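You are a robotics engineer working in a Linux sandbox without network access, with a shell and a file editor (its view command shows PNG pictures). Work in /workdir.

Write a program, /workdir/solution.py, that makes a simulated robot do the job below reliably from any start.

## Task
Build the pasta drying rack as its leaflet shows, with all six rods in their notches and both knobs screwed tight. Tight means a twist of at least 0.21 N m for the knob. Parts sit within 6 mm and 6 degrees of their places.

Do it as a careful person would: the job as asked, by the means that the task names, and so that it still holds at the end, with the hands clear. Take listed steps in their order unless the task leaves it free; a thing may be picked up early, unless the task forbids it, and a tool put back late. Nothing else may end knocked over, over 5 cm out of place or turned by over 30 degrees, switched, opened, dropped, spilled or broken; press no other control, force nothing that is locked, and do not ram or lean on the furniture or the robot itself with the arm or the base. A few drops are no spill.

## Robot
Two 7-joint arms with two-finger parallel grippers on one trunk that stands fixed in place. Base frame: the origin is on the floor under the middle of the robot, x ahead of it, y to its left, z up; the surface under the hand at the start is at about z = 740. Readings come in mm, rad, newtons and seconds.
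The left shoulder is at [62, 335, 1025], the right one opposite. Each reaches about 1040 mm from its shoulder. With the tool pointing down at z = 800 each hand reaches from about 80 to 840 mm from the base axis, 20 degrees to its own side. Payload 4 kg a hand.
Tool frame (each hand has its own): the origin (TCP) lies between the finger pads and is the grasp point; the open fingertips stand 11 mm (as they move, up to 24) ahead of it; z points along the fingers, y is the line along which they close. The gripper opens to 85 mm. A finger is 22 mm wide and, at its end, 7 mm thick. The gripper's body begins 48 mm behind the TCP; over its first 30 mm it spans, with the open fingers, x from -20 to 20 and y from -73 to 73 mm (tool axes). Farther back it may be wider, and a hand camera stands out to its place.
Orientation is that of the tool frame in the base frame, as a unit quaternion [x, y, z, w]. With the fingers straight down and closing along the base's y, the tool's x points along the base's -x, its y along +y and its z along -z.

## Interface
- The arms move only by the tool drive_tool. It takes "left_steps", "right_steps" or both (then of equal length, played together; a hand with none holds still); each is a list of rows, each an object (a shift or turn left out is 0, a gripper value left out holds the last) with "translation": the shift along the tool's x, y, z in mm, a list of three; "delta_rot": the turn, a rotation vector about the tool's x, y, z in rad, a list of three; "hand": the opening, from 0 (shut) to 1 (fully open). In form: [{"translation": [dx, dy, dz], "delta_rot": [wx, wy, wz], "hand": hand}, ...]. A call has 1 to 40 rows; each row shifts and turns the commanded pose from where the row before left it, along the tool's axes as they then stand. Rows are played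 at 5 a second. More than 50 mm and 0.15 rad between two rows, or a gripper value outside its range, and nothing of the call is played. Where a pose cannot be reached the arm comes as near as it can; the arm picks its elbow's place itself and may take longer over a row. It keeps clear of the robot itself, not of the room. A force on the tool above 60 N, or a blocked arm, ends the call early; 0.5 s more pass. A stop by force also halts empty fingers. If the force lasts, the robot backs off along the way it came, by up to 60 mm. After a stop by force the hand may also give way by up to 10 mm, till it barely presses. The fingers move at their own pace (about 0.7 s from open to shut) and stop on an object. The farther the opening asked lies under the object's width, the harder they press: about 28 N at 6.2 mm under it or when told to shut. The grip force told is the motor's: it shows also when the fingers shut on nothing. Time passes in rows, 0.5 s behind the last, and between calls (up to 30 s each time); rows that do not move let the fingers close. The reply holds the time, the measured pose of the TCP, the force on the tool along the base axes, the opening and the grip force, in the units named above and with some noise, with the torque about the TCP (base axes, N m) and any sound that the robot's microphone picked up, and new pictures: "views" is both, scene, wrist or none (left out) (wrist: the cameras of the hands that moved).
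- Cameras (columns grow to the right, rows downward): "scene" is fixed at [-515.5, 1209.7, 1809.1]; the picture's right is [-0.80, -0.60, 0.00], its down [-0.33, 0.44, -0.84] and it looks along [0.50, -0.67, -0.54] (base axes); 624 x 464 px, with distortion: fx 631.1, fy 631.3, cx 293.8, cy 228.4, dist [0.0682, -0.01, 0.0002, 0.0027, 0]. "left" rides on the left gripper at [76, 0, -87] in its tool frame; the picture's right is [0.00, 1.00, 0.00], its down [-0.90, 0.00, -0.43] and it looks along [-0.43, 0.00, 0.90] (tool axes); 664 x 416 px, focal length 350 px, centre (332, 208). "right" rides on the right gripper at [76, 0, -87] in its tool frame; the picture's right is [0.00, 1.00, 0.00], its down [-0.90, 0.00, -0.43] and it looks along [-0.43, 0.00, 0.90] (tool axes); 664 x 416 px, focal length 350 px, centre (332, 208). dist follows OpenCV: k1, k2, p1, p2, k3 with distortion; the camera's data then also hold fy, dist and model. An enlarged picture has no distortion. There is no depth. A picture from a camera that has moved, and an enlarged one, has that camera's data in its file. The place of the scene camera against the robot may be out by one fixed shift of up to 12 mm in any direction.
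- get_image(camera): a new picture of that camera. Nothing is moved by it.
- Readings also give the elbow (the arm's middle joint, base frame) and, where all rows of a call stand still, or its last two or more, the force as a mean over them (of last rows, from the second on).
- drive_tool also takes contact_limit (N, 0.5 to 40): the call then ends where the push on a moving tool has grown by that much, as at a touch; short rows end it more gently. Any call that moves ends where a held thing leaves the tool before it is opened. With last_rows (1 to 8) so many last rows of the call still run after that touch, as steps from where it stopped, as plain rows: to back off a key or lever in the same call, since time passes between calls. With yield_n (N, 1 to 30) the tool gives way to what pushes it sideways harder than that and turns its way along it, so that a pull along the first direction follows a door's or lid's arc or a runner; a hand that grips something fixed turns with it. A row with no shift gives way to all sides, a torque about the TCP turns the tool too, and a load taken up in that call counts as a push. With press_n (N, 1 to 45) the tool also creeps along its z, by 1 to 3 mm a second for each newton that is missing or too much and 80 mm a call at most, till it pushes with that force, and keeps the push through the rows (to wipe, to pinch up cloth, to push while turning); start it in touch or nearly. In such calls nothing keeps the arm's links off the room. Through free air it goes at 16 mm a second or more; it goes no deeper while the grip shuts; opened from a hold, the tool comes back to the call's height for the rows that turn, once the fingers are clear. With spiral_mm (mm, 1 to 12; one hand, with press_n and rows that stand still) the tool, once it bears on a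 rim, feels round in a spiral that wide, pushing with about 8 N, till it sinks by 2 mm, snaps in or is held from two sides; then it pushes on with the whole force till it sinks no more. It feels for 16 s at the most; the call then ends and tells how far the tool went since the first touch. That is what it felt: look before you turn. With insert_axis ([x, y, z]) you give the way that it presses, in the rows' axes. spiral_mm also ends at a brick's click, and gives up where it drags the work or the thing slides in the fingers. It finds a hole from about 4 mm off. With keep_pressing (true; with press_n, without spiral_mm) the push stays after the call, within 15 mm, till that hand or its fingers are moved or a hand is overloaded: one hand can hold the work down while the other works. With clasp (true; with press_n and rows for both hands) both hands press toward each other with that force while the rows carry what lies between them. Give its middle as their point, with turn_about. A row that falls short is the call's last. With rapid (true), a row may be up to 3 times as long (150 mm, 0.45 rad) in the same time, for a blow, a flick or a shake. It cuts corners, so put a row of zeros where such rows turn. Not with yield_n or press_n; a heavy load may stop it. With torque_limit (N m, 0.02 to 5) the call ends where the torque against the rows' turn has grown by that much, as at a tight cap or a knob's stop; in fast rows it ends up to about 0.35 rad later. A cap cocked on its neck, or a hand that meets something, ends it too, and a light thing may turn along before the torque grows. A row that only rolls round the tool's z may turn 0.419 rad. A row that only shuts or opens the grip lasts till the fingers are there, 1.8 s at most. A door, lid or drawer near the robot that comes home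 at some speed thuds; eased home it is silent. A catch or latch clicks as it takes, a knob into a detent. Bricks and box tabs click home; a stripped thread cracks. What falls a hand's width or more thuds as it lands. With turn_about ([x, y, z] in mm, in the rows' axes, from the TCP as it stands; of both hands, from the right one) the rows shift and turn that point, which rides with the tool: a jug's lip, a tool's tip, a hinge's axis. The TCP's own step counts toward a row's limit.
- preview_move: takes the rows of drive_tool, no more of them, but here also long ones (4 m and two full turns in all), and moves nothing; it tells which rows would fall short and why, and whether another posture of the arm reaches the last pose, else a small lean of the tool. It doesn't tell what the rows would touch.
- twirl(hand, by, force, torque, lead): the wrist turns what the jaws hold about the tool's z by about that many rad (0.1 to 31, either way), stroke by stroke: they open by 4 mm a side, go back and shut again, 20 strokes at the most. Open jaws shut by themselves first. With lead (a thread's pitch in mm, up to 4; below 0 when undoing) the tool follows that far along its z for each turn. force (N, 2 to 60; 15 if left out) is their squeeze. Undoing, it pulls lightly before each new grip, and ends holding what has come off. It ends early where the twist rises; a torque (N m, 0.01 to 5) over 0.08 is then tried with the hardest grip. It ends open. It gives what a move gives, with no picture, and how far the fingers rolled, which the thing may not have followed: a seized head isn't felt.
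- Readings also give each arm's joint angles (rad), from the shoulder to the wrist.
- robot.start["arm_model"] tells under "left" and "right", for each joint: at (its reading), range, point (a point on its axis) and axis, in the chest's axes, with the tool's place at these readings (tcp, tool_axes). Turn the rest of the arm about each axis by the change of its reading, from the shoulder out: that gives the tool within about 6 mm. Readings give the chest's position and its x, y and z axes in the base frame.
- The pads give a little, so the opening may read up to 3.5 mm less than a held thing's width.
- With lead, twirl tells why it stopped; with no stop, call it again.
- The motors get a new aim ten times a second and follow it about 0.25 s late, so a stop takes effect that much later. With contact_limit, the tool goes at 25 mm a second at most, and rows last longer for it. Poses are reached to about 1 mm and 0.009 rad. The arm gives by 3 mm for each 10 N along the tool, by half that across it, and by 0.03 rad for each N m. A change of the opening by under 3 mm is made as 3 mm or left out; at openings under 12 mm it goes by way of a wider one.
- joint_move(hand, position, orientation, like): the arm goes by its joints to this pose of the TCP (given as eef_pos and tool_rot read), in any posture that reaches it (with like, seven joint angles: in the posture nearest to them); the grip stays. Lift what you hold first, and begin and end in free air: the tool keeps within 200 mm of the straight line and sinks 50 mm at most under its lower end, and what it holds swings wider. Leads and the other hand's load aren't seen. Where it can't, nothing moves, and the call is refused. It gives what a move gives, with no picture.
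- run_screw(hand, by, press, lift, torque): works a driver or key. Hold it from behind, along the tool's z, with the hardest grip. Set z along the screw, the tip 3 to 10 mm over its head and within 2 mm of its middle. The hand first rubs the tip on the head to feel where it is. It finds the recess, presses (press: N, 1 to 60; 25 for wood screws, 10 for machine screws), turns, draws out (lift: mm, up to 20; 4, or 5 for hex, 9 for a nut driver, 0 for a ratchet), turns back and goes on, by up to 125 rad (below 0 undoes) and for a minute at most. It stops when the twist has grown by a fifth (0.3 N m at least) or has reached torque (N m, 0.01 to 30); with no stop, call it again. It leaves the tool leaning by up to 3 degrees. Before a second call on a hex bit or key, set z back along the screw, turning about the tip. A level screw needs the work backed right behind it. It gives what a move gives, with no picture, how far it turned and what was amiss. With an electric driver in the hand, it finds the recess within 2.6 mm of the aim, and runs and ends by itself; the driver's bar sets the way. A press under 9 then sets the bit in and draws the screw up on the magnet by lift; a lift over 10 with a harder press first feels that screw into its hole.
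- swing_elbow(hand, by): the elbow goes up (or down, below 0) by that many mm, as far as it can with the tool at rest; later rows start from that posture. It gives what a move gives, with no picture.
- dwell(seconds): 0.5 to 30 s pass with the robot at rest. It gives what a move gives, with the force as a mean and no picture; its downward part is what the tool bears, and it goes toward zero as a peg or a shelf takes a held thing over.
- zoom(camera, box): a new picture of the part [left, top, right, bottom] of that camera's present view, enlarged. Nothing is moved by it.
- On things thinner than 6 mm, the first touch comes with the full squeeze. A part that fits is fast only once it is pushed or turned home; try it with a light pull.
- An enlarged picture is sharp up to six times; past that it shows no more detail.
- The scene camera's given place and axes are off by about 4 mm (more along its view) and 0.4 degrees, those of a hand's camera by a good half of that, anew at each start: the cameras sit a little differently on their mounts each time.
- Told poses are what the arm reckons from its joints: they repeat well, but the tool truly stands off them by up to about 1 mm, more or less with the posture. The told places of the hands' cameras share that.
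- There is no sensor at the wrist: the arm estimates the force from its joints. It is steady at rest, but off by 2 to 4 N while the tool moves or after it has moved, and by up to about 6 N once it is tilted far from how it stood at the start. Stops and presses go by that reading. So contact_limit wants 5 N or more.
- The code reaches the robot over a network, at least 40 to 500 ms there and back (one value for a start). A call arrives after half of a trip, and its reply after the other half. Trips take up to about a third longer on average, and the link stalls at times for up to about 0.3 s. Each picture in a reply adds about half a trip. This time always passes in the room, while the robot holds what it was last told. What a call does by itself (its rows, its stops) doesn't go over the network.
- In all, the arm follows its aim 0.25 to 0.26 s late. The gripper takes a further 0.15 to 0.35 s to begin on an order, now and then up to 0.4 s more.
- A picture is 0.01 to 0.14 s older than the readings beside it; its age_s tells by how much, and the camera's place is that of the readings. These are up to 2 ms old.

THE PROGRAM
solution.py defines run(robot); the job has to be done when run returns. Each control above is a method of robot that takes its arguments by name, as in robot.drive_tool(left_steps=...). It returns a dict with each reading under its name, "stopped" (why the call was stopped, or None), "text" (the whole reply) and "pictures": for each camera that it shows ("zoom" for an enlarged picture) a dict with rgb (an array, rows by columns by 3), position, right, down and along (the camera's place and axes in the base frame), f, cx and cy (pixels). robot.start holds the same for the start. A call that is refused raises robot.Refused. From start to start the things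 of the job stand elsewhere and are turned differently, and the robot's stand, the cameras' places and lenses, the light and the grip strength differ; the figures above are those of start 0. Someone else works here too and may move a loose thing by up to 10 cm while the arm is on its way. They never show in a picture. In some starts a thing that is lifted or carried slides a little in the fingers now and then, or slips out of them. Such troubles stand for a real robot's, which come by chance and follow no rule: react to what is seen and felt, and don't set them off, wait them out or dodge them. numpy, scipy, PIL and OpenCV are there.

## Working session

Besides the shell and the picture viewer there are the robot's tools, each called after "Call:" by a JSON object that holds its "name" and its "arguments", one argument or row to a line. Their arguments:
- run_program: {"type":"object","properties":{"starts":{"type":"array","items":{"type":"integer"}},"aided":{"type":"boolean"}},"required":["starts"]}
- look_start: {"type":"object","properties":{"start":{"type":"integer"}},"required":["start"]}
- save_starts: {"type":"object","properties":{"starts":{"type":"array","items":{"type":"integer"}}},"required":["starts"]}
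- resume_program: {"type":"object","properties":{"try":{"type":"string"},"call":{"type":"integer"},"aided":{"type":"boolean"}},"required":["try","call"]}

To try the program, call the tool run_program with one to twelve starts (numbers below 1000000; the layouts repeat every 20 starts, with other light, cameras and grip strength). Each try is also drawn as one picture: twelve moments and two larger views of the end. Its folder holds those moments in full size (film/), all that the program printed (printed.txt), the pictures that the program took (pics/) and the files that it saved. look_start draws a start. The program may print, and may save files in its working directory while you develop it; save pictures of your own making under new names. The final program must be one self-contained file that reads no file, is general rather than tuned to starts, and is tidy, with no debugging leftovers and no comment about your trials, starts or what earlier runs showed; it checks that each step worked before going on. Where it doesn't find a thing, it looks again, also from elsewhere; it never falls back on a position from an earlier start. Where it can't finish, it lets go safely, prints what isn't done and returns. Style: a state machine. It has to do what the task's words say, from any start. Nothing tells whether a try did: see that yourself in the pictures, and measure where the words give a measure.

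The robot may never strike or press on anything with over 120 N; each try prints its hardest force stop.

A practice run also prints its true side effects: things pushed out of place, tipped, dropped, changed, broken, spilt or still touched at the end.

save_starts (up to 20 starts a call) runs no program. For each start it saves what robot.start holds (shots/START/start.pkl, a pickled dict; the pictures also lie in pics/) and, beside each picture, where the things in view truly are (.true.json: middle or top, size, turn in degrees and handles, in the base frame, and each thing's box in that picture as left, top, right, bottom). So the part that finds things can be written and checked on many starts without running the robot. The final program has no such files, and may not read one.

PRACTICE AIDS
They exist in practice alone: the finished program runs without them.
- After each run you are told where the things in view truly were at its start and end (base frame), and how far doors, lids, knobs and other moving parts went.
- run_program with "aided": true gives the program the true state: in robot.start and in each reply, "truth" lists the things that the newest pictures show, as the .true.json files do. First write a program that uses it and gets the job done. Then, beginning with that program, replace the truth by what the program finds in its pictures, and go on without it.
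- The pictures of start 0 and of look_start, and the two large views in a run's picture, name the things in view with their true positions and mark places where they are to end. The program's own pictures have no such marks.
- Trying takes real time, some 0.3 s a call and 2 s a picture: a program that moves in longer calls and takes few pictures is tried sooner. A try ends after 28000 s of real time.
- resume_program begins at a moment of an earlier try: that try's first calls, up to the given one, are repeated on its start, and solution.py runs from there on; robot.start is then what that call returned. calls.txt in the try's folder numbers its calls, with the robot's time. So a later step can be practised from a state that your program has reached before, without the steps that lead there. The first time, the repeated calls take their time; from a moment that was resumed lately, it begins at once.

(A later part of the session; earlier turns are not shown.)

```bash
cd /workdir; ls; ls dev; cat dev/build.sh; wc -l dev/p*.py
```

```text
__pycache__
dev
pics
runs
shots
solution.py
start0
build.sh
dbg.py
devhooks.py
exp1.py
geo.py
lib0.py
m1.png
m2.png
mont.py
ov.py
p1_geometry.py
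p2_vision.py
p3_arm.py
t1.py
t2.py
t3.py
t4.py
t5.py
#!/bin/bash
# build.sh [exp file]: dev build with hooks; no argument: dev build of the job; "final": clean build
cd /workdir
if [ "$1" = final ]; then cat dev/p[0-9]_*.py > solution.py
elif [ -n "$1" ]; then cat dev/p[0-4]_*.py dev/devhooks.py $1 > solution.py
else cat dev/p[0-9]_*.py dev/devhooks.py dev/jobhooks.py > solution.py; fi
python3 -m py_compile solution.py
  233 dev/p1_geometry.py
  154 dev/p2_vision.py
  227 dev/p3_arm.py
  614 total
```

```bash
cd /workdir; cat dev/p0*.py dev/p1_geometry.py dev/p2_vision.py
```

```text
import itertools

import cv2
import numpy as np
from scipy.ndimage import gaussian_filter1d, maximum_filter, maximum_filter1d
from scipy.spatial.transform import Rotation

# ----------------------------------------------------------------------------
# Poses: 4 x 4 matrices, millimetres
# ----------------------------------------------------------------------------

UP = np.array([0.0, 0.0, 1.0])


def frame(rot=np.eye(3), pos=(0, 0, 0)):
    pose = np.eye(4)
    pose[:3, :3], pose[:3, 3] = rot, pos
    return pose


def shift(x=0.0, y=0.0, z=0.0):
    return frame(pos=(x, y, z))


def turn(axis, degrees):
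    return frame(Rotation.from_euler(axis, degrees, degrees=True).as_matrix())


def twist(six):
    return frame(Rotation.from_rotvec(six[3:]).as_matrix(), six[:3])


def untwist(pose):
    return np.r_[pose[:3, 3], Rotation.from_matrix(pose[:3, :3]).as_rotvec()]


def inv(pose):
    return frame(pose[:3, :3].T, -pose[:3, :3].T @ pose[:3, 3])


def apply(pose, points):
    return np.asarray(points, float) @ pose[:3, :3].T + pose[:3, 3]


def norm(vectors):
    return np.linalg.norm(vectors, axis=-1)


def unit(vectors):
    vectors = np.asarray(vectors, float)
    return vectors / (norm(vectors)[..., None] + 1e-12)


def heading(vector):
    return np.degrees(np.arctan2(vector[1], vector[0]))


def angle(a, b):
    return np.degrees(np.arccos(np.clip(unit(a) @ unit(b), -1, 1)))


def gap(a, b):
    """Distance (mm) and angle (degrees) between two poses."""
    six = untwist(inv(a) @ b)
    return norm(six[:3]), np.degrees(norm(six[3:]))


def spread(mm, degrees):
    """Standard deviations of a pose along and about its own axes."""
    return np.r_[np.broadcast_to(mm, 3), np.radians(np.broadcast_to(degrees, 3))].astype(float)


# ----------------------------------------------------------------------------
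# Shapes of the parts
# ----------------------------------------------------------------------------

BEVEL = 0.2


class Shape:
    """Solids (which hide and collide) and edges (which show in pictures) of a rigid thing."""

    def __init__(self, name):
        self.name = name
        self.boxes, self.drums, self.edges, self.walls = [], [], [], []

    def outline(self, polygon, z):
        corners = [(x, y, z) for x, y in polygon]
        self.edges += zip(corners, corners[1:] + corners[:1])
        return self

    def solid(self, lo, hi):
        self.boxes.append((lo, hi))
        return self

    def block(self, width, length, z0, z1, x=0.0, bevel=BEVEL):
        """A box with all of its edges, which are rounded and so show a little inside."""
        polygon = rectangle(width - 2 * bevel, length - 2 * bevel, x)
        self.outline(polygon, z0 + bevel).outline(polygon, z1 - bevel)
        self.edges += [((a, b, z0), (a, b, z1)) for a, b in polygon]
        return self.solid((x - width / 2, -length / 2, z0), (x + width / 2, length / 2, z1))

    def drum(self, polygon, z0, z1):
        """A round body about z; its flank shows only where it turns away from the camera."""
        self.walls.append((np.array(polygon), z0, z1))
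        self.drums.append((norm(polygon).min(), z0, z1))
        return self.outline(polygon, z0).outline(polygon, z1)


def rectangle(width, length, x=0.0):
    return [(x + a * width / 2, b * length / 2) for a, b in ((-1, -1), (1, -1), (1, 1), (-1, 1))]


def circle(radius, count=24, lobes=0.0):
    turns = np.arange(count) * 2 * np.pi / count
    radii = radius - lobes * (1 - np.cos(8 * turns)) / 2
    return list(zip(radii * np.cos(turns), radii * np.sin(turns)))


SOCKET_X = 115.0
NOTCH_Y = (-96.0, -62.0, -28.0, 28.0, 62.0, 96.0)


def base_shape():
    """Origin in the middle of the sockets' top plane, x from socket to socket."""
    shape = Shape("base").block(280, 170, -54, -36, bevel=0.3)
    for x in (-SOCKET_X, SOCKET_X):
        shape.block(42, 60, -35.3, 0, x, 0.45).outline(rectangle(19.2, 29.2, x), -0.3)
    return shape


def post_shape():
    """Origin in the middle of the whole length, z toward the stud."""
    return Shape("post").block(18, 28, -112, 68).block(12, 20, 68, 97).drum(circle(2.8, 12), 97, 112)


def arm_shape():
    """Origin in the middle, y along the arm, the notches on top and open toward +x."""
    shape = Shape("arm").solid((-13, -112, -11), (13, 112, -1)).solid((-13, -112, -1), (-5, 112, 11))
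    x, y, z = 13 - BEVEL, 112 - BEVEL, 11 - BEVEL
    comb, start = [(-x, y), (-x, -y), (x, -y)], -112
    for mid in NOTCH_Y:
        a, b = mid - 6.8, mid + 6.8
        comb += [(x, a), (-4.8, a), (-4.8, b), (x, b)]
        shape.edges += [((x, a, z), (x, a, -1)), ((x, a, -1), (x, b, -1)), ((x, b, -1), (x, b, z))]
        shape.solid((-5, start, -1), (13, a, 11))
        start = b
    shape.solid((-5, start, -1), (13, 112, 11)).outline(comb + [(x, y)], z).outline(rectangle(2 * x, 2 * y), -z)
    shape.edges += [((a, b, -z), (a, b, z)) for a, b in rectangle(2 * x, 2 * y)]
    return shape.outline(rectangle(13.2, 21.2), z).outline(rectangle(13.2, 21.2), -z)


def keeper_shape():
    shape = Shape("keeper").block(26, 224, -5, 5)
    return shape.outline(rectangle(13.2, 21.2), 5 - BEVEL).outline(rectangle(13.2, 21.2), BEVEL - 5)


def rod_shape():
    return Shape("rod").drum(circle(6), -118, 118)


def knob_shape():
    """Origin in the middle, z toward the lobed head, x through a lobe."""
    shape = Shape("knob").drum(circle(16, 48, 1.5), -4, 8.5).drum(circle(13), -10, -4)
    shape.drums.append((13.2, 8.5, 10))
    return shape.outline(circle(14.8, 48, 1.4), 10).outline(circle(3.2, 12), 10).outline(circle(3.4, 12), -10)


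def finger_shape(width):
    """The fingers at this opening, in the tool's frame, a little larger than they are."""
    shape, half, tip = Shape("fingers"), width / 2, fingertip(width)
    for side in (-1, 1):
        for x, inner, outer, z0, z1 in ((12.5, half - 1.0, half + 9, tip - 40, tip + 1.5),
                                        (15, half - 1.0, half + 28, tip - 70, tip - 33),
                                        (21, 0, 75, -80, tip - 58)):
            y0, y1 = sorted((side * inner, side * outer))
            shape.solid((-x, y0, z0), (x, y1, z1))
    return shape


def fingertip(width):
    """How far the fingertips stand ahead of the TCP: they swing forward as they close."""
    return float(np.interp(width, (0, 20, 40, 60, 75, 85), (24.3, 23.8, 22.0, 18.6, 14.6, 11.0)))


BASE, POST, ARM, KEEPER, ROD, KNOB = (
    base_shape(), post_shape(), arm_shape(), keeper_shape(), rod_shape(), knob_shape())


def hidden(shape, pose, eye, points, margin=0.45):
    """Which of the points does this shape hide from the eye?"""
    back = inv(pose)
    origin, ends = apply(back, eye), apply(back, points)
    ray = ends - origin
    ray[np.abs(ray) < 1e-9] = 1e-9
    result = np.zeros(len(points), bool)
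    for lo, hi in shape.boxes:
        a, b = (np.add(lo, margin) - origin) / ray, (np.subtract(hi, margin) - origin) / ray
        enter, leave = np.minimum(a, b).max(1), np.maximum(a, b).min(1)
        result |= (enter < leave) & (enter < 1) & (leave > 0)
    for radius, z0, z1 in shape.drums:
        a, b = (z0 + margin - origin[2]) / ray[:, 2], (z1 - margin - origin[2]) / ray[:, 2]
        enter, leave = np.maximum(np.minimum(a, b), 0), np.minimum(np.maximum(a, b), 1)
        nearest = np.clip(-(ray[:, :2] @ origin[:2]) / norm(ray[:, :2]) ** 2, enter, leave)
        result |= (enter < leave) & (norm(origin[:2] + nearest[:, None] * ray[:, :2]) < radius - margin)
    return result


def edge_points(shape, eye, pitch):
    """Points on the edges and contours as seen from the eye (own frame), their directions and shares of edge."""
    edges = list(shape.edges)
    for polygon, z0, z1 in shape.walls:
        side = np.roll(polygon, -1, 0) - polygon
        facing = ((eye[:2] - polygon) * np.c_[side[:, 1], -side[:, 0]]).sum(1) > 0
        edges += [((x, y, z0), (x, y, z1)) for x, y in polygon[facing != np.roll(facing, 1)]]
    starts, ends = np.array(edges, float).transpose(1, 0, 2)
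    length = norm(ends - starts)
    count = np.ceil(length / pitch).astype(int)
    which = np.repeat(np.arange(len(count)), count)
    part = (np.arange(len(which)) - np.repeat(np.cumsum(count) - count, count) + 0.5) / count[which]
    along = (ends - starts)[which]
    return starts[which] + part[:, None] * along, unit(along), (length / count)[which]


def distance(shape, pose, points):
    """Signed distances of the points from the shape."""
    local = apply(inv(pose), points)
    gaps = [np.abs(local - np.add(lo, hi) / 2) - np.subtract(hi, lo) / 2 for lo, hi in shape.boxes]
    radial = norm(local[..., :2])
    gaps += [np.stack([radial - radius, radial - radius - 1e3, np.abs(local[..., 2] - (z0 + z1) / 2) - (z1 - z0) / 2], -1)
             for radius, z0, z1 in shape.drums]
    gaps = np.array(gaps)
    return (norm(np.maximum(gaps, 0)) + np.minimum(gaps.max(-1), 0)).min(0)


# ----------------------------------------------------------------------------
# Fitting a shape to the edges in pictures
# ----------------------------------------------------------------------------

class View:
    """One picture of a hand's camera, with the poses of the camera and the tool."""

    def __init__(self, picture, camera, tool, width):
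        self.rgb = picture["rgb"]
        self.focal, self.centre = picture["f"], np.array([picture["cx"], picture["cy"]])
        self.camera, self.tool, self.width = camera, tool, width
        self.size = np.array(self.rgb.shape[1::-1])
        self.tones = np.log(cv2.GaussianBlur(self.rgb.astype(np.float32), (0, 0), 0.7) + 20)

    def project(self, points):
        """Pixels and depths of points of the base frame."""
        local = apply(inv(self.camera), points)
        depth = np.maximum(local[..., 2], 1e-3)
        return self.centre + self.focal * local[..., :2] / depth[..., None], depth

    def sample(self, image, pixels):
        grid = (pixels - 0.5).astype(np.float32).reshape(len(pixels), -1, 2)
        values = cv2.remap(image, grid, None, cv2.INTER_LINEAR, borderMode=cv2.BORDER_REPLICATE)
        return values.reshape(pixels.shape[:-1] + image.shape[2:])

    def sees(self, points, screens=()):
        """Which points lie in the picture, hidden by neither the fingers nor the screens (shape, pose)?"""
        pixels, depth = self.project(points)
        seen = (depth > 30) & (pixels > 3).all(-1) & (pixels < self.size - 3).all(-1)
        for shape, pose in [(finger_shape(self.width), self.tool), *screens]:
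            seen[seen] = ~hidden(shape, pose, self.camera[:3, 3], points[seen])
        return seen


class Traces:
    """Edge strength across each visible piece of edge of a shape, and how the piece moves with the pose."""

    STEP = 0.75

    def __init__(self, view, shape, pose, reach, screens=()):
        eye = view.camera[:3, 3]
        local, direction, length = edge_points(shape, apply(inv(pose), eye), 4.0)
        points = apply(pose, local)
        pixels, depth = view.project(points)
        tangent = view.project(apply(pose, local + direction * length[:, None]))[0] - pixels
        keep = view.sees(points, [(shape, pose), *screens]) & (norm(tangent) * depth / view.focal > 0.3 * length)
        self.count = keep.sum()
        if self.count == 0:
            return
        self.points, local, pixels, tangent = points[keep], local[keep], pixels[keep], tangent[keep]
        self.scale = depth[keep] / view.focal
        self.weight = norm(tangent) * self.scale / 4.0
        normal = unit(tangent)[:, ::-1] * (1, -1)
        self.half = int(np.clip(reach / np.median(self.scale) / self.STEP, 5, 110)) + 2
        across = np.arange(-self.half, self.half + 1) * self.STEP
        along = np.linspace(-0.4, 0.4, 5)
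        grid = (pixels[:, None, None] + across[None, :, None, None] * normal[:, None, None]
                + along[None, None, :, None] * tangent[:, None, None])
        profile = view.sample(view.tones, grid).mean(2)
        slope = norm(gaussian_filter1d(profile, 0.9, axis=1, order=1, mode="nearest")) / self.STEP
        self.find_peaks(slope)
        offset = (pixels - view.centre) / view.focal
        self.push = np.c_[normal, -(normal * offset).sum(1)] @ view.camera[:3, :3].T
        own = self.push @ pose[:3, :3]
        self.jacobian = np.c_[own, np.cross(local, own)]

    def find_peaks(self, slope, keep=5):
        left, mid, right = slope[:, :-2], slope[:, 1:-1], slope[:, 2:]
        peak = (mid > left) & (mid >= right)
        strength = np.where(peak, mid ** 2 / (mid ** 2 + EDGE_SLOPE ** 2) + 0.3 * np.minimum(mid, 0.3), 0)
        place = np.arange(1 - self.half, self.half) + 0.5 * (left - right) / np.minimum(left - 2 * mid + right, -1e-9)
        best = np.argsort(-strength, 1)[:, :keep + self.half // 12]
        self.strength = np.take_along_axis(strength, best, 1)
        self.place = np.take_along_axis(np.where(peak, place, 0), best, 1) * self.STEP * self.scale[:, None]


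EDGE_SLOPE = 0.045


class Evidence:
    """The traces of one shape in several views, taken together."""

    def __init__(self, views, shape, pose, reach, screens=()):
        self.traces = [Traces(view, shape, pose, reach, screens) for view in views]
        found = [trace for trace in self.traces if trace.count]
        self.count = sum(trace.count for trace in found)
        if not found:
            return
        most = max(trace.place.shape[1] for trace in found)
        for name in ("place", "strength"):
            setattr(self, name, np.vstack([np.pad(getattr(t, name), ((0, 0), (0, most - t.place.shape[1])))
                                           for t in found]))
        for name in ("weight", "scale", "jacobian"):
            setattr(self, name, np.concatenate([getattr(trace, name) for trace in found]))

    def match(self, moved, slack):
        """Where the picture's edge is for each piece (mm across it), and how surely."""
        width = np.hypot(slack, 0.6 * self.scale)
        belief = self.strength * np.exp(-0.5 * ((self.place - moved[:, None]) / width[:, None]) ** 2)
        total = belief.sum(1) + 1e-9
        return (belief * self.place).sum(1) / total, total / (total + 0.25), belief.max(1)

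    def search(self, deviation, reach):
        """The best shift of the pose on a grid over the three most uncertain directions that show."""
        motion = self.jacobian * deviation
        power, axes = np.linalg.eigh(motion.T @ (motion * self.weight[:, None]) / self.weight.sum())
        extent = 2 * np.sqrt(np.maximum(power[-3:], 1e-9))
        pitch = max(0.35, 0.5 * np.median(self.scale), (np.prod(2 * np.maximum(extent, 0.3)) / 6000) ** (1 / 3))
        grid = np.array(list(itertools.product(
            *[np.arange(-(e // pitch), e // pitch + 1) * pitch * 2 / e for e in extent])))
        bins = np.arange(-2 * reach, 2 * reach, pitch / 3)
        width = np.hypot(pitch, 0.5 * self.scale)[:, None, None]
        table = (self.strength[:, :, None] * np.exp(-0.5 * ((self.place[:, :, None] - bins) / width) ** 2)).max(1)
        table *= (self.weight * rarity(self.jacobian, self.weight, deviation))[:, None]
        index = np.clip(np.rint((motion @ axes[:, -3:] @ grid.T - bins[0]) * 3 / pitch), 0, len(bins) - 1)
        score = np.take_along_axis(table, index.astype(int), 1).sum(0)
        return deviation * (axes[:, -3:] @ grid[np.argmax(score * (1 - 0.01 * norm(grid) ** 2))]), pitch


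def rarity(jacobian, weight, deviation):
    """More say for the few pieces of edge, such as the ends of a bar, that alone fix some direction."""
    motion = jacobian * deviation
    normal = motion.T @ (motion * weight[:, None]) / weight.sum() + 0.02 * np.eye(6)
    lever = (motion @ np.linalg.inv(normal) * motion).sum(1)
    return np.clip(lever / max(np.median(lever), 1e-9), 1, 5)


class Fit:
    """The pose of a shape that agrees best with the views, given a guess and its deviation."""

    def __init__(self, views, shape, guess, deviation, screens=()):
        self.shape, self.pose, self.support, self.length = shape, guess, 0.0, 0.0
        extent = np.abs(np.array(shape.edges)).max((0, 1))
        reach = float(np.clip(2 * norm(np.r_[deviation[:3], np.cross(np.diag(extent), deviation[3:]).ravel()]) / 1.5,
                              2.0, 24.0))
        for stage in range(3):
            evidence = Evidence(views, shape, self.pose, reach if stage == 0 else 2.0, screens)
            if evidence.count < 8:
                return
            step, slack = evidence.search(deviation, reach) if stage == 0 else (np.zeros(6), 0.6 / stage)
            drift = untwist(inv(guess) @ self.pose)
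            for width in np.geomspace(max(slack, 0.25) * 1.3, 0.25, 6):
                target, belief, best = evidence.match(evidence.jacobian @ step, width)
                weight = evidence.weight * belief / (0.5 ** 2 + evidence.scale ** 2)
                self.information = evidence.jacobian.T @ (evidence.jacobian * weight[:, None])
                step = np.linalg.solve(self.information + np.diag(deviation ** -2.0),
                                       evidence.jacobian.T @ (weight * target) - drift / deviation ** 2)
            self.pose = self.pose @ twist(step)
        best = evidence.match(evidence.jacobian @ step, 0.4)[2]
        say = evidence.weight * rarity(evidence.jacobian, evidence.weight, spread(1.0, 0.6))
        self.support = float(np.minimum(best, 1) @ say / say.sum())
        self.length = 4.0 * evidence.weight.sum()cat: 'dev/p0*.py': No such file or directory
```

```bash
cd /workdir; cat dev/p3_arm.py dev/devhooks.py dev/exp1.py dev/dbg.py dev/ov.py dev/mont.py
```

```text
# ----------------------------------------------------------------------------
# Arms: postures, clearances and moves
# ----------------------------------------------------------------------------

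class Trouble(Exception):
    """A step did not go as planned."""


def about(axis, angles):
    """Rotation matrices about one axis for an array of angles."""
    return Rotation.from_rotvec(np.multiply.outer(angles, axis)).as_matrix()


class Kinematics:
    """A seven-joint arm, taken as shoulder, elbow and wrist."""

    SWIVELS = np.radians(np.arange(-70, 71, 10))

    def __init__(self, model, chest):
        points, axes = apply(chest, model["point"]), np.array(model["axis"]) @ chest[:3, :3].T
        tool = chest @ frame(np.array(model["tool_axes"]).T, model["tcp"])
        for j in reversed(range(7)):
            back = shift(*points[j]) @ twist(np.r_[0, 0, 0, -axes[j] * model["at"][j]]) @ shift(*-points[j])
            points[j + 1:], axes[j + 1:] = apply(back, points[j + 1:]), axes[j + 1:] @ back[:3, :3].T
            tool = back @ tool
        self.points, self.axes, self.home = points, unit(axes), tool
        self.signs = np.sign(axes[:, 1] + axes[:, 2])
        self.low, self.high = np.array(model["range"]).T
        self.shoulder = np.r_[points[0, :2], points[1, 2]]
        self.upper, self.fore, self.wrist = np.diff([points[1, 2], points[3, 2], points[5, 2], tool[2, 3]])

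    def forward(self, joints):
        """The elbow, the wrist and the tool's pose at these joint angles."""
        pose, places = np.eye(4), []
        for point, rot in zip(self.points, Rotation.from_rotvec(self.axes * joints[:, None]).as_matrix()):
            places.append(apply(pose, point))
            pose = pose @ frame(rot, point - rot @ point)
        return places[3], places[5], pose @ self.home

    def solve(self, tool):
        """For each swivel of the elbow: joint angles, the elbow's place, and a strain (infinite if out of reach)."""
        count = len(self.SWIVELS)
        line = tool[:3, 3] - self.wrist * tool[:3, 2] - self.shoulder
        span, line = norm(line), unit(line)
        if not 265 < span < self.upper + self.fore - 14:
            return np.zeros((count, 7)), np.zeros((count, 3)), np.full(count, np.inf)
        lean = np.arccos((self.upper ** 2 + span ** 2 - self.fore ** 2) / (2 * self.upper * span))
        out = about(line, self.SWIVELS) @ unit(UP - line * line[2])
        upper = np.cos(lean) * line + np.sin(lean) * out
        fore = unit(span * line - self.upper * upper)
        hinge = unit(np.cross(upper, fore))
        first = np.stack([np.cross(hinge, upper), hinge, upper], -1)
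        second = np.stack([np.cross(hinge, fore), hinge, fore], -1)
        last = second.transpose(0, 2, 1) @ tool[:3, :3] @ self.home[:3, :3].T
        bend = np.arccos((upper * fore).sum(1))
        joints = np.c_[self.euler(first), bend, self.euler(last)] * self.signs
        room = np.minimum(joints - self.low, self.high - joints)
        strain = (np.maximum(0.55 - room, 0) ** 2).sum(1) * 8 + 0.8 * self.SWIVELS ** 2
        strain += 8 * np.maximum(0.5 - joints[:, 5], 0) ** 2 + 8 * np.maximum(0.3 - joints[:, 1], 0) ** 2
        strain += 0.1 * joints[:, 4] ** 2
        return joints, self.shoulder + self.upper * upper, np.where(room.min(1) > 0.1, strain, np.inf)

    @staticmethod
    def euler(rot):
        return np.c_[np.arctan2(rot[:, 1, 2], rot[:, 0, 2]), np.arccos(np.clip(rot[:, 2, 2], -1, 1)),
                     np.arctan2(rot[:, 2, 1], -rot[:, 2, 0])]


def lattice(xs, ys, zs, radius):
    return [(x, y, z, radius) for x in xs for y in ys for z in zs]


def hand_balls(width):
    """The gripper at this opening as balls (x, y, z, radius) in the tool's frame."""
    half, tip = width / 2, fingertip(width)
    knuckle = np.interp(width, (0, 85), (44, 60))
    balls = lattice((-7.5, 0, 7.5), (-half - 3.5, half + 3.5), tip - np.array([3.5, 10, 17, 24]), 3.5)
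    balls += lattice((-6, 6), (-half - 8, half + 8), (tip - 32, tip - 42), 7)
    balls += lattice((-6, 6), (-(half + knuckle + 8) / 2, (half + knuckle + 8) / 2), (tip - 54,), 12)
    balls += lattice((-5, 5), (-knuckle, -24, 0, 24, knuckle), (-63, -78), 15)
    balls += lattice((0,), (0,), (-108, -135), 40) + lattice((0,), (0,), (-170, -210, -250), 44)
    balls += [(81, 0, -97, 21), (52, 0, -110, 12)] + lattice((68,), (-28, 0, 28), (-165,), 22)
    return np.array(balls)


def part_balls(shape):
    """A part as a row of balls along its longest side, in its own frame."""
    extent = np.abs(np.array(shape.edges)).max((0, 1))
    long = np.argmax(extent)
    radius = np.delete(extent, long).max()
    steps = np.linspace(-1, 1, 15) * (extent[long] - 0.7 * radius)
    return np.c_[np.multiply.outer(steps, np.eye(3)[long]), np.full(15, radius)]


def placed(pose, balls):
    return np.c_[apply(pose, balls[:, :3]), balls[:, 3]]


def link_balls(shoulder, elbow, wrist):
    steps = np.linspace(0, 1, 7)[1:, None]
    centres = np.vstack([shoulder + steps * (elbow - shoulder), elbow + steps * (wrist - elbow)])
    return np.c_[centres, np.repeat([62.0, 54.0], 6)]


def clearance(balls, obstacles, floor):
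    """The least gap between the balls and the obstacles (shape, pose) or the level floor."""
    least = (balls[:, 2] - balls[:, 3]).min() - floor
    for shape, pose in obstacles:
        least = min(least, (distance(shape, pose, balls[:, :3]) - balls[:, 3]).min())
    return least


class Hand:
    """One arm with its gripper and camera."""

    def __init__(self, robot, side):
        self.robot, self.side = robot, side
        start = robot.start
        chest = frame(np.array(start["chest axes"]).T, start["chest position"])
        self.arm = Kinematics(start["arm_model"][side], chest)
        self.read(start)
        picture = start["pictures"][side]
        axes = Rotation.from_matrix(np.c_[picture["right"], picture["down"], picture["along"]]).as_matrix()
        self.mount = inv(self.tool) @ frame(axes, picture["position"])
        self.focal, self.size = picture["f"], np.array(picture["rgb"].shape[1::-1])

    def read(self, reply):
        side = self.side
        self.tool = frame(Rotation.from_quat(reply[side + "_tool_rot"]).as_matrix(), reply[side + "_eef_pos"])
        self.joints = np.array(reply[side + "_joint angles"])
        self.width, self.squeeze = reply[side + "_grip_width"], reply[side + "_finger_force"]
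        self.force = np.array(reply.get(side + "_mean force", reply[side + "_contact_force"]))
        self.stopped, self.text = reply["stopped"], reply["text"]
        self.still = False

    def play(self, rows, **options):
        for first in range(0, len(rows), 40):
            self.read(self.robot.drive_tool(**{self.side + "_steps": rows[first:first + 40]}, **options))
            if self.stopped:
                break

    def drive(self, goal, pace=30.0, opening=None, **options):
        """Move the tool along a straight line, at pace mm a row."""
        six = untwist(inv(self.tool) @ goal)
        count = int(max(1, np.ceil(norm(six[:3]) / pace), np.ceil(norm(six[3:]) / 0.1)))
        rows = [{"translation": (about(-six[3:], k / count) @ six[:3] / count).tolist(),
                 "delta_rot": (six[3:] / count).tolist()} for k in range(count)]
        if opening is not None:
            rows[0]["hand"] = float(np.clip(opening / 85, 0, 1))
        self.play(rows, **options)

    def nudge(self, offset, pace=30.0, **options):
        """Shift the tool by an offset of the base frame."""
        self.drive(shift(*offset) @ self.tool, pace, **options)

    def rest(self):
        if not self.still:
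            self.read(self.robot.dwell(seconds=0.5))
            self.still = True

    def settle(self, goal, points, tolerance=0.35, tries=5):
        """Work off the arm's dead band until these points of the tool stand right above their places."""
        for attempt in range(tries):
            self.rest()
            error = apply(self.tool, points) - apply(goal, points)
            if norm(error[:, :2]).max() < tolerance * (1 + 0.15 * attempt) and np.abs(error[:, 2]).max() < 1.5:
                break
            self.drive(self.tool @ twist(untwist(inv(self.tool) @ goal) * (0.7 if attempt else 1.0)))
        self.rest()

    def grip(self, width):
        self.play([{"hand": float(np.clip(width / 85, 0, 1))}])

    def jump(self, goal, joints):
        """Go to the pose by the joints."""
        self.read(self.robot.joint_move(hand=self.side, position=goal[:3, 3].tolist(), like=joints.tolist(),
                                        orientation=Rotation.from_matrix(goal[:3, :3]).as_quat().tolist()))

    def look(self, points=None, margin=12.0):
        """A picture, enlarged to frame the given points as far as they are in sight."""
        self.rest()
        camera = self.tool @ self.mount
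        if points is not None:
            local = apply(inv(camera), points)
            local = local[local[:, 2] > 30]
            pixels = np.clip(self.size / 2 + self.focal * local[:, :2] / local[:, 2:], 0, self.size)
            border = margin * self.focal / local[:, 2:]
            if len(local):
                lo, hi = (pixels - border).min(0), (pixels + border).max(0)
                size = self.size * np.clip(((np.minimum(hi, self.size) - np.maximum(lo, 0)) / self.size).max(), 0.25, 1)
                corner = np.clip((lo + hi - size) / 2, 0, self.size - size)
                if size[0] < 0.9 * self.size[0]:
                    reply = self.robot.zoom(camera=self.side, box=np.rint(np.r_[corner, corner + size]).astype(int).tolist())
                    return View(reply["pictures"]["zoom"], camera, self.tool, self.width)
        return View(self.robot.get_image(camera=self.side)["pictures"][self.side], camera, self.tool, self.width)

    def viewpoint(self, target, reach, yaw, lean=0.0, row=0.45):
        """The tool's pose that shows the target at this height in the picture, looking down with a lean."""
        ray = unit([0, (row - 0.5) * self.size[1], self.focal])
        own = self.mount[:3, :3] @ ray
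        rot = turn("z", yaw) @ turn("y", 180 - lean - np.degrees(np.arctan2(own[0], own[2])))
        return shift(*target) @ rot @ shift(*-(self.mount[:3, 3] + reach * own))


def calibrate(hand, views, shape, pose, deviation):
    """Correct the camera's mount from views of one thing from several sides; gives the thing's pose."""
    first_mount, first_pose = hand.mount, pose
    prior = np.r_[spread(2.5, 0.3), deviation] ** -2.0
    for stage in range(4):
        normal = np.diag(prior)
        right = -prior * np.r_[untwist(inv(first_mount) @ hand.mount), untwist(inv(first_pose) @ pose)]
        for view in views:
            view.camera = view.tool @ hand.mount
            fit = Fit([view], shape, pose, spread(3.0, 1.0) if stage < 2 else spread(1.0, 0.4))
            if fit.support < 0.5:
                continue
            to_own = inv(pose) @ view.camera
            rot, lever = to_own[:3, :3], np.cross(np.eye(3), to_own[:3, 3])
            jacobian = np.c_[-np.block([[rot, lever @ rot], [np.zeros((3, 3)), rot]]), np.eye(6)]
            weight = np.linalg.inv(np.linalg.inv(fit.information + 1e-6 * np.eye(6)) + np.diag(spread(0.3, 0.1) ** 2))
            normal += jacobian.T @ weight @ jacobian
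            right += jacobian.T @ weight @ untwist(inv(pose) @ fit.pose)
        step = np.linalg.solve(normal, right)
        hand.mount, pose = hand.mount @ twist(step[:6]), pose @ twist(step[6:])
    return pose


import pickle as _pk, time as _tm
_log=open('log.txt','w',buffering=1); _n=[0]; _t0=_tm.time()
def log(*a):
    print(*a,file=_log)
def show(T):
    return '%s %s'%(np.round(T[:3,3],1).tolist(),np.round(Rotation.from_matrix(T[:3,:3]).as_euler('ZYX',degrees=True),1).tolist())
def sh6(six): return '['+' '.join('%.2f'%x for x in six*[1,1,1,57.3,57.3,57.3])+']'
np.set_printoptions(precision=2,suppress=True,linewidth=200)
_look=Hand.look
def _look2(self,*a,**k):
    v=_look(self,*a,**k); _n[0]+=1; v.n=_n[0]
    _pk.dump(dict(png=cv2.imencode('.png',v.rgb)[1],f=v.focal,c=v.centre,camera=v.camera,tool=v.tool,width=v.width,side=self.side),open('v%03d.pkl'%v.n,'wb'))
    return v
Hand.look=_look2
_fit=Fit.__init__
def _fit2(self,views,shape,guess,deviation,screens=(),*a,**k):
    _fit(self,views,shape,guess,deviation,screens,*a,**k)
    if VERBOSE[0]:
        log('   fit',shape.name,[getattr(v,'n',0) for v in views],show(self.pose),'d',sh6(untwist(inv(guess)@self.pose)),'sup %.2f len %d'%(self.support,self.length))
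        _pk.dump(([getattr(v,'n',0) for v in views],shape.name,guess,deviation,self.pose,[(s.name,p) for s,p in screens],self.support),_fits); _fits.flush()
Fit.__init__=_fit2
VERBOSE=[True]; _fits=open('fits.pkl','wb')
_cal=calibrate
def calibrate(hand,*a):
    VERBOSE[0]=False; m=hand.mount; p=_cal(hand,*a); VERBOSE[0]=True
    log('calibrated',hand.side,sh6(untwist(inv(m)@hand.mount)),show(p)); return p
_read=Hand.read
def _read2(self,reply):
    _read(self,reply); self.reply=reply
    if self.stopped: log('   STOP',self.side,reply['clock'],self.stopped)
    extra=[l for l in reply['text'].split('\n') if not l.startswith(('left_','right_','clock','chest','left joints','right joints'))]
    if extra: log('   >>',self.side,reply['clock'],' | '.join(extra)[:400])
Hand.read=_read2


DOWN=turn('y',180)
def best(hand,poses):
    S=[hand.arm.solve(p) for p in poses]; c=np.max([s[2] for s in S],0); k=np.argmin(c)
    return c[k],S[0][0][k]
def go(hand,pose,more=()):
    c,q=best(hand,[pose,*more]); t=hand.reply['clock']
    hand.jump(pose,q); log('jump',show(pose),'c %.2f'%c,'dq',hand.joints-q,'err',sh6(untwist(inv(pose)@hand.tool)),'dt %.1f'%(hand.reply['clock']-t))
def corners(shape,pose): return apply(pose,np.array(shape.edges)[:,0])
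def truth(robot,name): return [t for t in robot.start['truth'] if t['name']==name]
def run(robot):
    L=Hand(robot,'left')
    t=truth(robot,'rack base')[0]; base=shift(t['centre'][0],t['centre'][1],794)@turn('z',t['yaw'])
    views=[]
    for yaw,lean,d in [(0,10,300),(90,20,240),(180,10,300),(250,20,240),(90,-15,280)]:
        go(L,L.viewpoint(base[:3,3]-[0,0,15],d,yaw,lean)); views.append(L.look())
    base=calibrate(L,views,BASE,base,spread([5,5,1],[.15,.15,3]))
    for k,t in enumerate(truth(robot,'post')):
        post=shift(*t['centre'])@turn('z',t['yaw'])@turn('x',90)
        go(L,L.viewpoint(post[:3,3],270,90,15))
        post=Fit([L.look(corners(POST,post))],POST,post,spread(2,1)).pose
        seat=base@shift(115*(1-2*k),0,-36+112)
        opts=[]
        for tilt in (35,45,55):
          for sym in (0,180):
            # tool y along post x; tool z = -y cos - z sin
            a=np.radians(tilt); z=np.array([0,-np.cos(a),-np.sin(a)]); x=np.array([0,np.sin(a),-np.cos(a)])
            G=frame(np.c_[x,np.cross(z,x),z],[0,0,-10])@shift(0,0,-15)
            goal=seat@turn('z',sym)@G
            c=best(L,[post@G@shift(0,0,-80),post@G])[0]+best(L,[shift(0,0,90)@goal,goal])[0]
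            log('opt',tilt,sym,c); opts.append((c+abs(tilt-45)/30,G,seat@turn('z',sym)))
        _,G,seat=min(opts,key=lambda o:o[0])
        pre=post@G@shift(0,0,-80)
        go(L,shift(0,0,60)@pre); L.drive(pre,opening=40)
        post=Fit([L.look()],POST,post,spread(1,.5)).pose
        L.drive(post@G@shift(0,0,-20)); L.drive(post@G,8,contact_limit=8); L.rest()
        held=inv(L.tool)@post
        L.grip(0); L.rest(); log('grip',L.width,L.squeeze,L.force,'held',show(held))
        L.nudge([0,0,130]); v=L.look()
        held=inv(L.tool)@Fit([v],POST,L.tool@held,spread([1,2,2],[2,1,1])).pose; log('held',show(held))
        go(L,shift(0,0,130)@seat@inv(held),[seat@inv(held)])
        L.drive(shift(0,0,36+25)@seat@inv(held))
        for it in range(2):
            L.rest(); foot=apply(L.tool@held,[[0,0,-112],[0,0,-40]]); v=L.look(np.vstack([foot,apply(seat,[[20,30,-76],[-20,-30,-76],[0,0,-112]])]),20)
            held=inv(L.tool)@Fit([v],POST,L.tool@held,spread([.5,1,1],[1,.3,.3])).pose; log('held',show(held))
            b=Fit([v],BASE,base,spread([1,1,.4],[.1,.1,.3]),[(POST,L.tool@held)]).pose
            seat=b@inv(base)@seat; base=b
            goal=shift(0,0,36+4)@seat@inv(held)
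            L.drive(goal); L.settle(goal,apply(held,[[0,0,-112]])); log('settled',sh6(untwist(inv(shift(0,0,40)@seat)@L.tool@held)))
        for dz in (8,10,10,10,6,4):
            L.nudge([0,0,-dz],3,contact_limit=10); L.rest(); log('down',sh6(untwist(inv(seat)@L.tool@held)),L.force,L.width)
            if L.force[2]>6: break
        v=L.look(); Fit([v],POST,L.tool@held,spread([1,2,2],[2,1,1]))
        L.grip(40); L.drive(L.tool@shift(0,0,-70)); L.grip(85); L.nudge([0,0,120])
        go(L,L.viewpoint(seat[:3,3]+[0,0,60],200,heading(base[:3,0])+90 if best(L,[L.viewpoint(seat[:3,3]+[0,0,60],200,heading(base[:3,0])+90,25)])[0]<5 else heading(base[:3,0])-90,25))
        v=L.look(corners(POST,seat)); b=Fit([v],BASE,base,spread([1,1,.4],[.1,.1,.5]),[(POST,seat)]).pose
        f=Fit([v],POST,b@inv(base)@seat,spread(1.5,1),[(BASE,b)]); base=b
        log('post in base',show(inv(base)@f.pose))
        L.nudge([0,0,60])
import pickle,sys,glob,json
def overlay(view,items,out=None,scale=1,screens=(),gamma=0.75):
    im=cv2.resize(view.rgb[:,:,::-1],None,fx=scale,fy=scale,interpolation=cv2.INTER_CUBIC)
    im=(255*(im/255.)**gamma).astype(np.uint8)
    for k,(shape,pose) in enumerate(items):
        l,_,_=edge_points(shape,apply(inv(pose),view.camera[:3,3]),max(1.0,5*np.median(view.project(pose[None,:3,3])[1])/view.focal/scale))
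        P=apply(pose,l); P=P[view.sees(P,list(items)+list(screens))]
        for u in view.project(P)[0]*scale-0.5:
            cv2.circle(im,(int(u[0]*16),int(u[1]*16)),8,[(0,255,0),(255,255,0),(255,0,255),(0,255,255)][k%4],-1,cv2.LINE_AA,4)
    if out: cv2.imwrite(out,im)
    return im
def told_camera(p):
    u,_,vt=np.linalg.svd(np.c_[p['right'],p['down'],p['along']]); return frame(u@vt,p['position'])
def show(T):
    return '%s %s'%(np.round(T[:3,3],2).tolist(),np.round(Rotation.from_matrix(T[:3,:3]).as_euler('ZYX',degrees=True),2).tolist())
np.set_printoptions(precision=2,suppress=True,linewidth=200)
def loadview(run,n):
    d=pickle.load(open(f'{run}/v{n:03d}.pkl','rb'))
    v=View(dict(rgb=cv2.imdecode(d['png'],1),f=d['f'],cx=d['c'][0],cy=d['c'][1]),d['camera'],d['tool'],d['width']); v.n=n
    return v
def loadfits(run):
    out=[]
    with open(run+'/fits.pkl','rb') as f:
        while True:
            try: out.append(pickle.load(f))
            except EOFError: return out
SH={s.name:s for s in list(globals().values()) if isinstance(s,Shape)}
# usage: ov.py run cols scale n1 n2 ...  -> dev/m1.png with the fits drawn
import glob
for f in sorted(glob.glob('dev/p[1-4]_*.py'))+['dev/dbg.py']: exec(open(f).read())
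sys.path.insert(0,'dev'); from mont import mont
run=sys.argv[1]; run=run if '/' in run else glob.glob('runs/'+run+'*')[0]
F=loadfits(run); ims=[]; ns=[int(a) for a in sys.argv[4:]]
for n in ns:
    v=loadview(run,n); items=[(SH[f[1]],f[4]) for f in F if n in f[0] and f[1] in SH][-4:]
    ims.append(overlay(v,items,scale=float(sys.argv[3])))
mont(ims,'dev/m1.png',int(sys.argv[2]),1,ns)
import cv2,sys,numpy as np
def mont(files,out,cols,scale=1.0,labels=None):
    ims=[cv2.imread(f) if isinstance(f,str) else f for f in files]
    ims=[cv2.resize(i,None,fx=scale,fy=scale,interpolation=cv2.INTER_AREA if scale<1 else cv2.INTER_CUBIC) for i in ims]
    H=max(i.shape[0] for i in ims);W=max(i.shape[1] for i in ims)
    rows=(len(ims)+cols-1)//cols
    M=np.zeros((rows*H,cols*W,3),np.uint8)
    for k,i in enumerate(ims):
        M[k//cols*H:k//cols*H+i.shape[0],k%cols*W:k%cols*W+i.shape[1]]=i
        if labels: cv2.putText(M,str(labels[k]),(k%cols*W+3,k//cols*H+15),0,0.5,(0,255,255),1)
    cv2.imwrite(out,M)
if __name__=='__main__':
    mont(sys.argv[4:],sys.argv[1],int(sys.argv[2]),float(sys.argv[3]),[f.split('/')[-1][:-4] for f in sys.argv[4:]])
```

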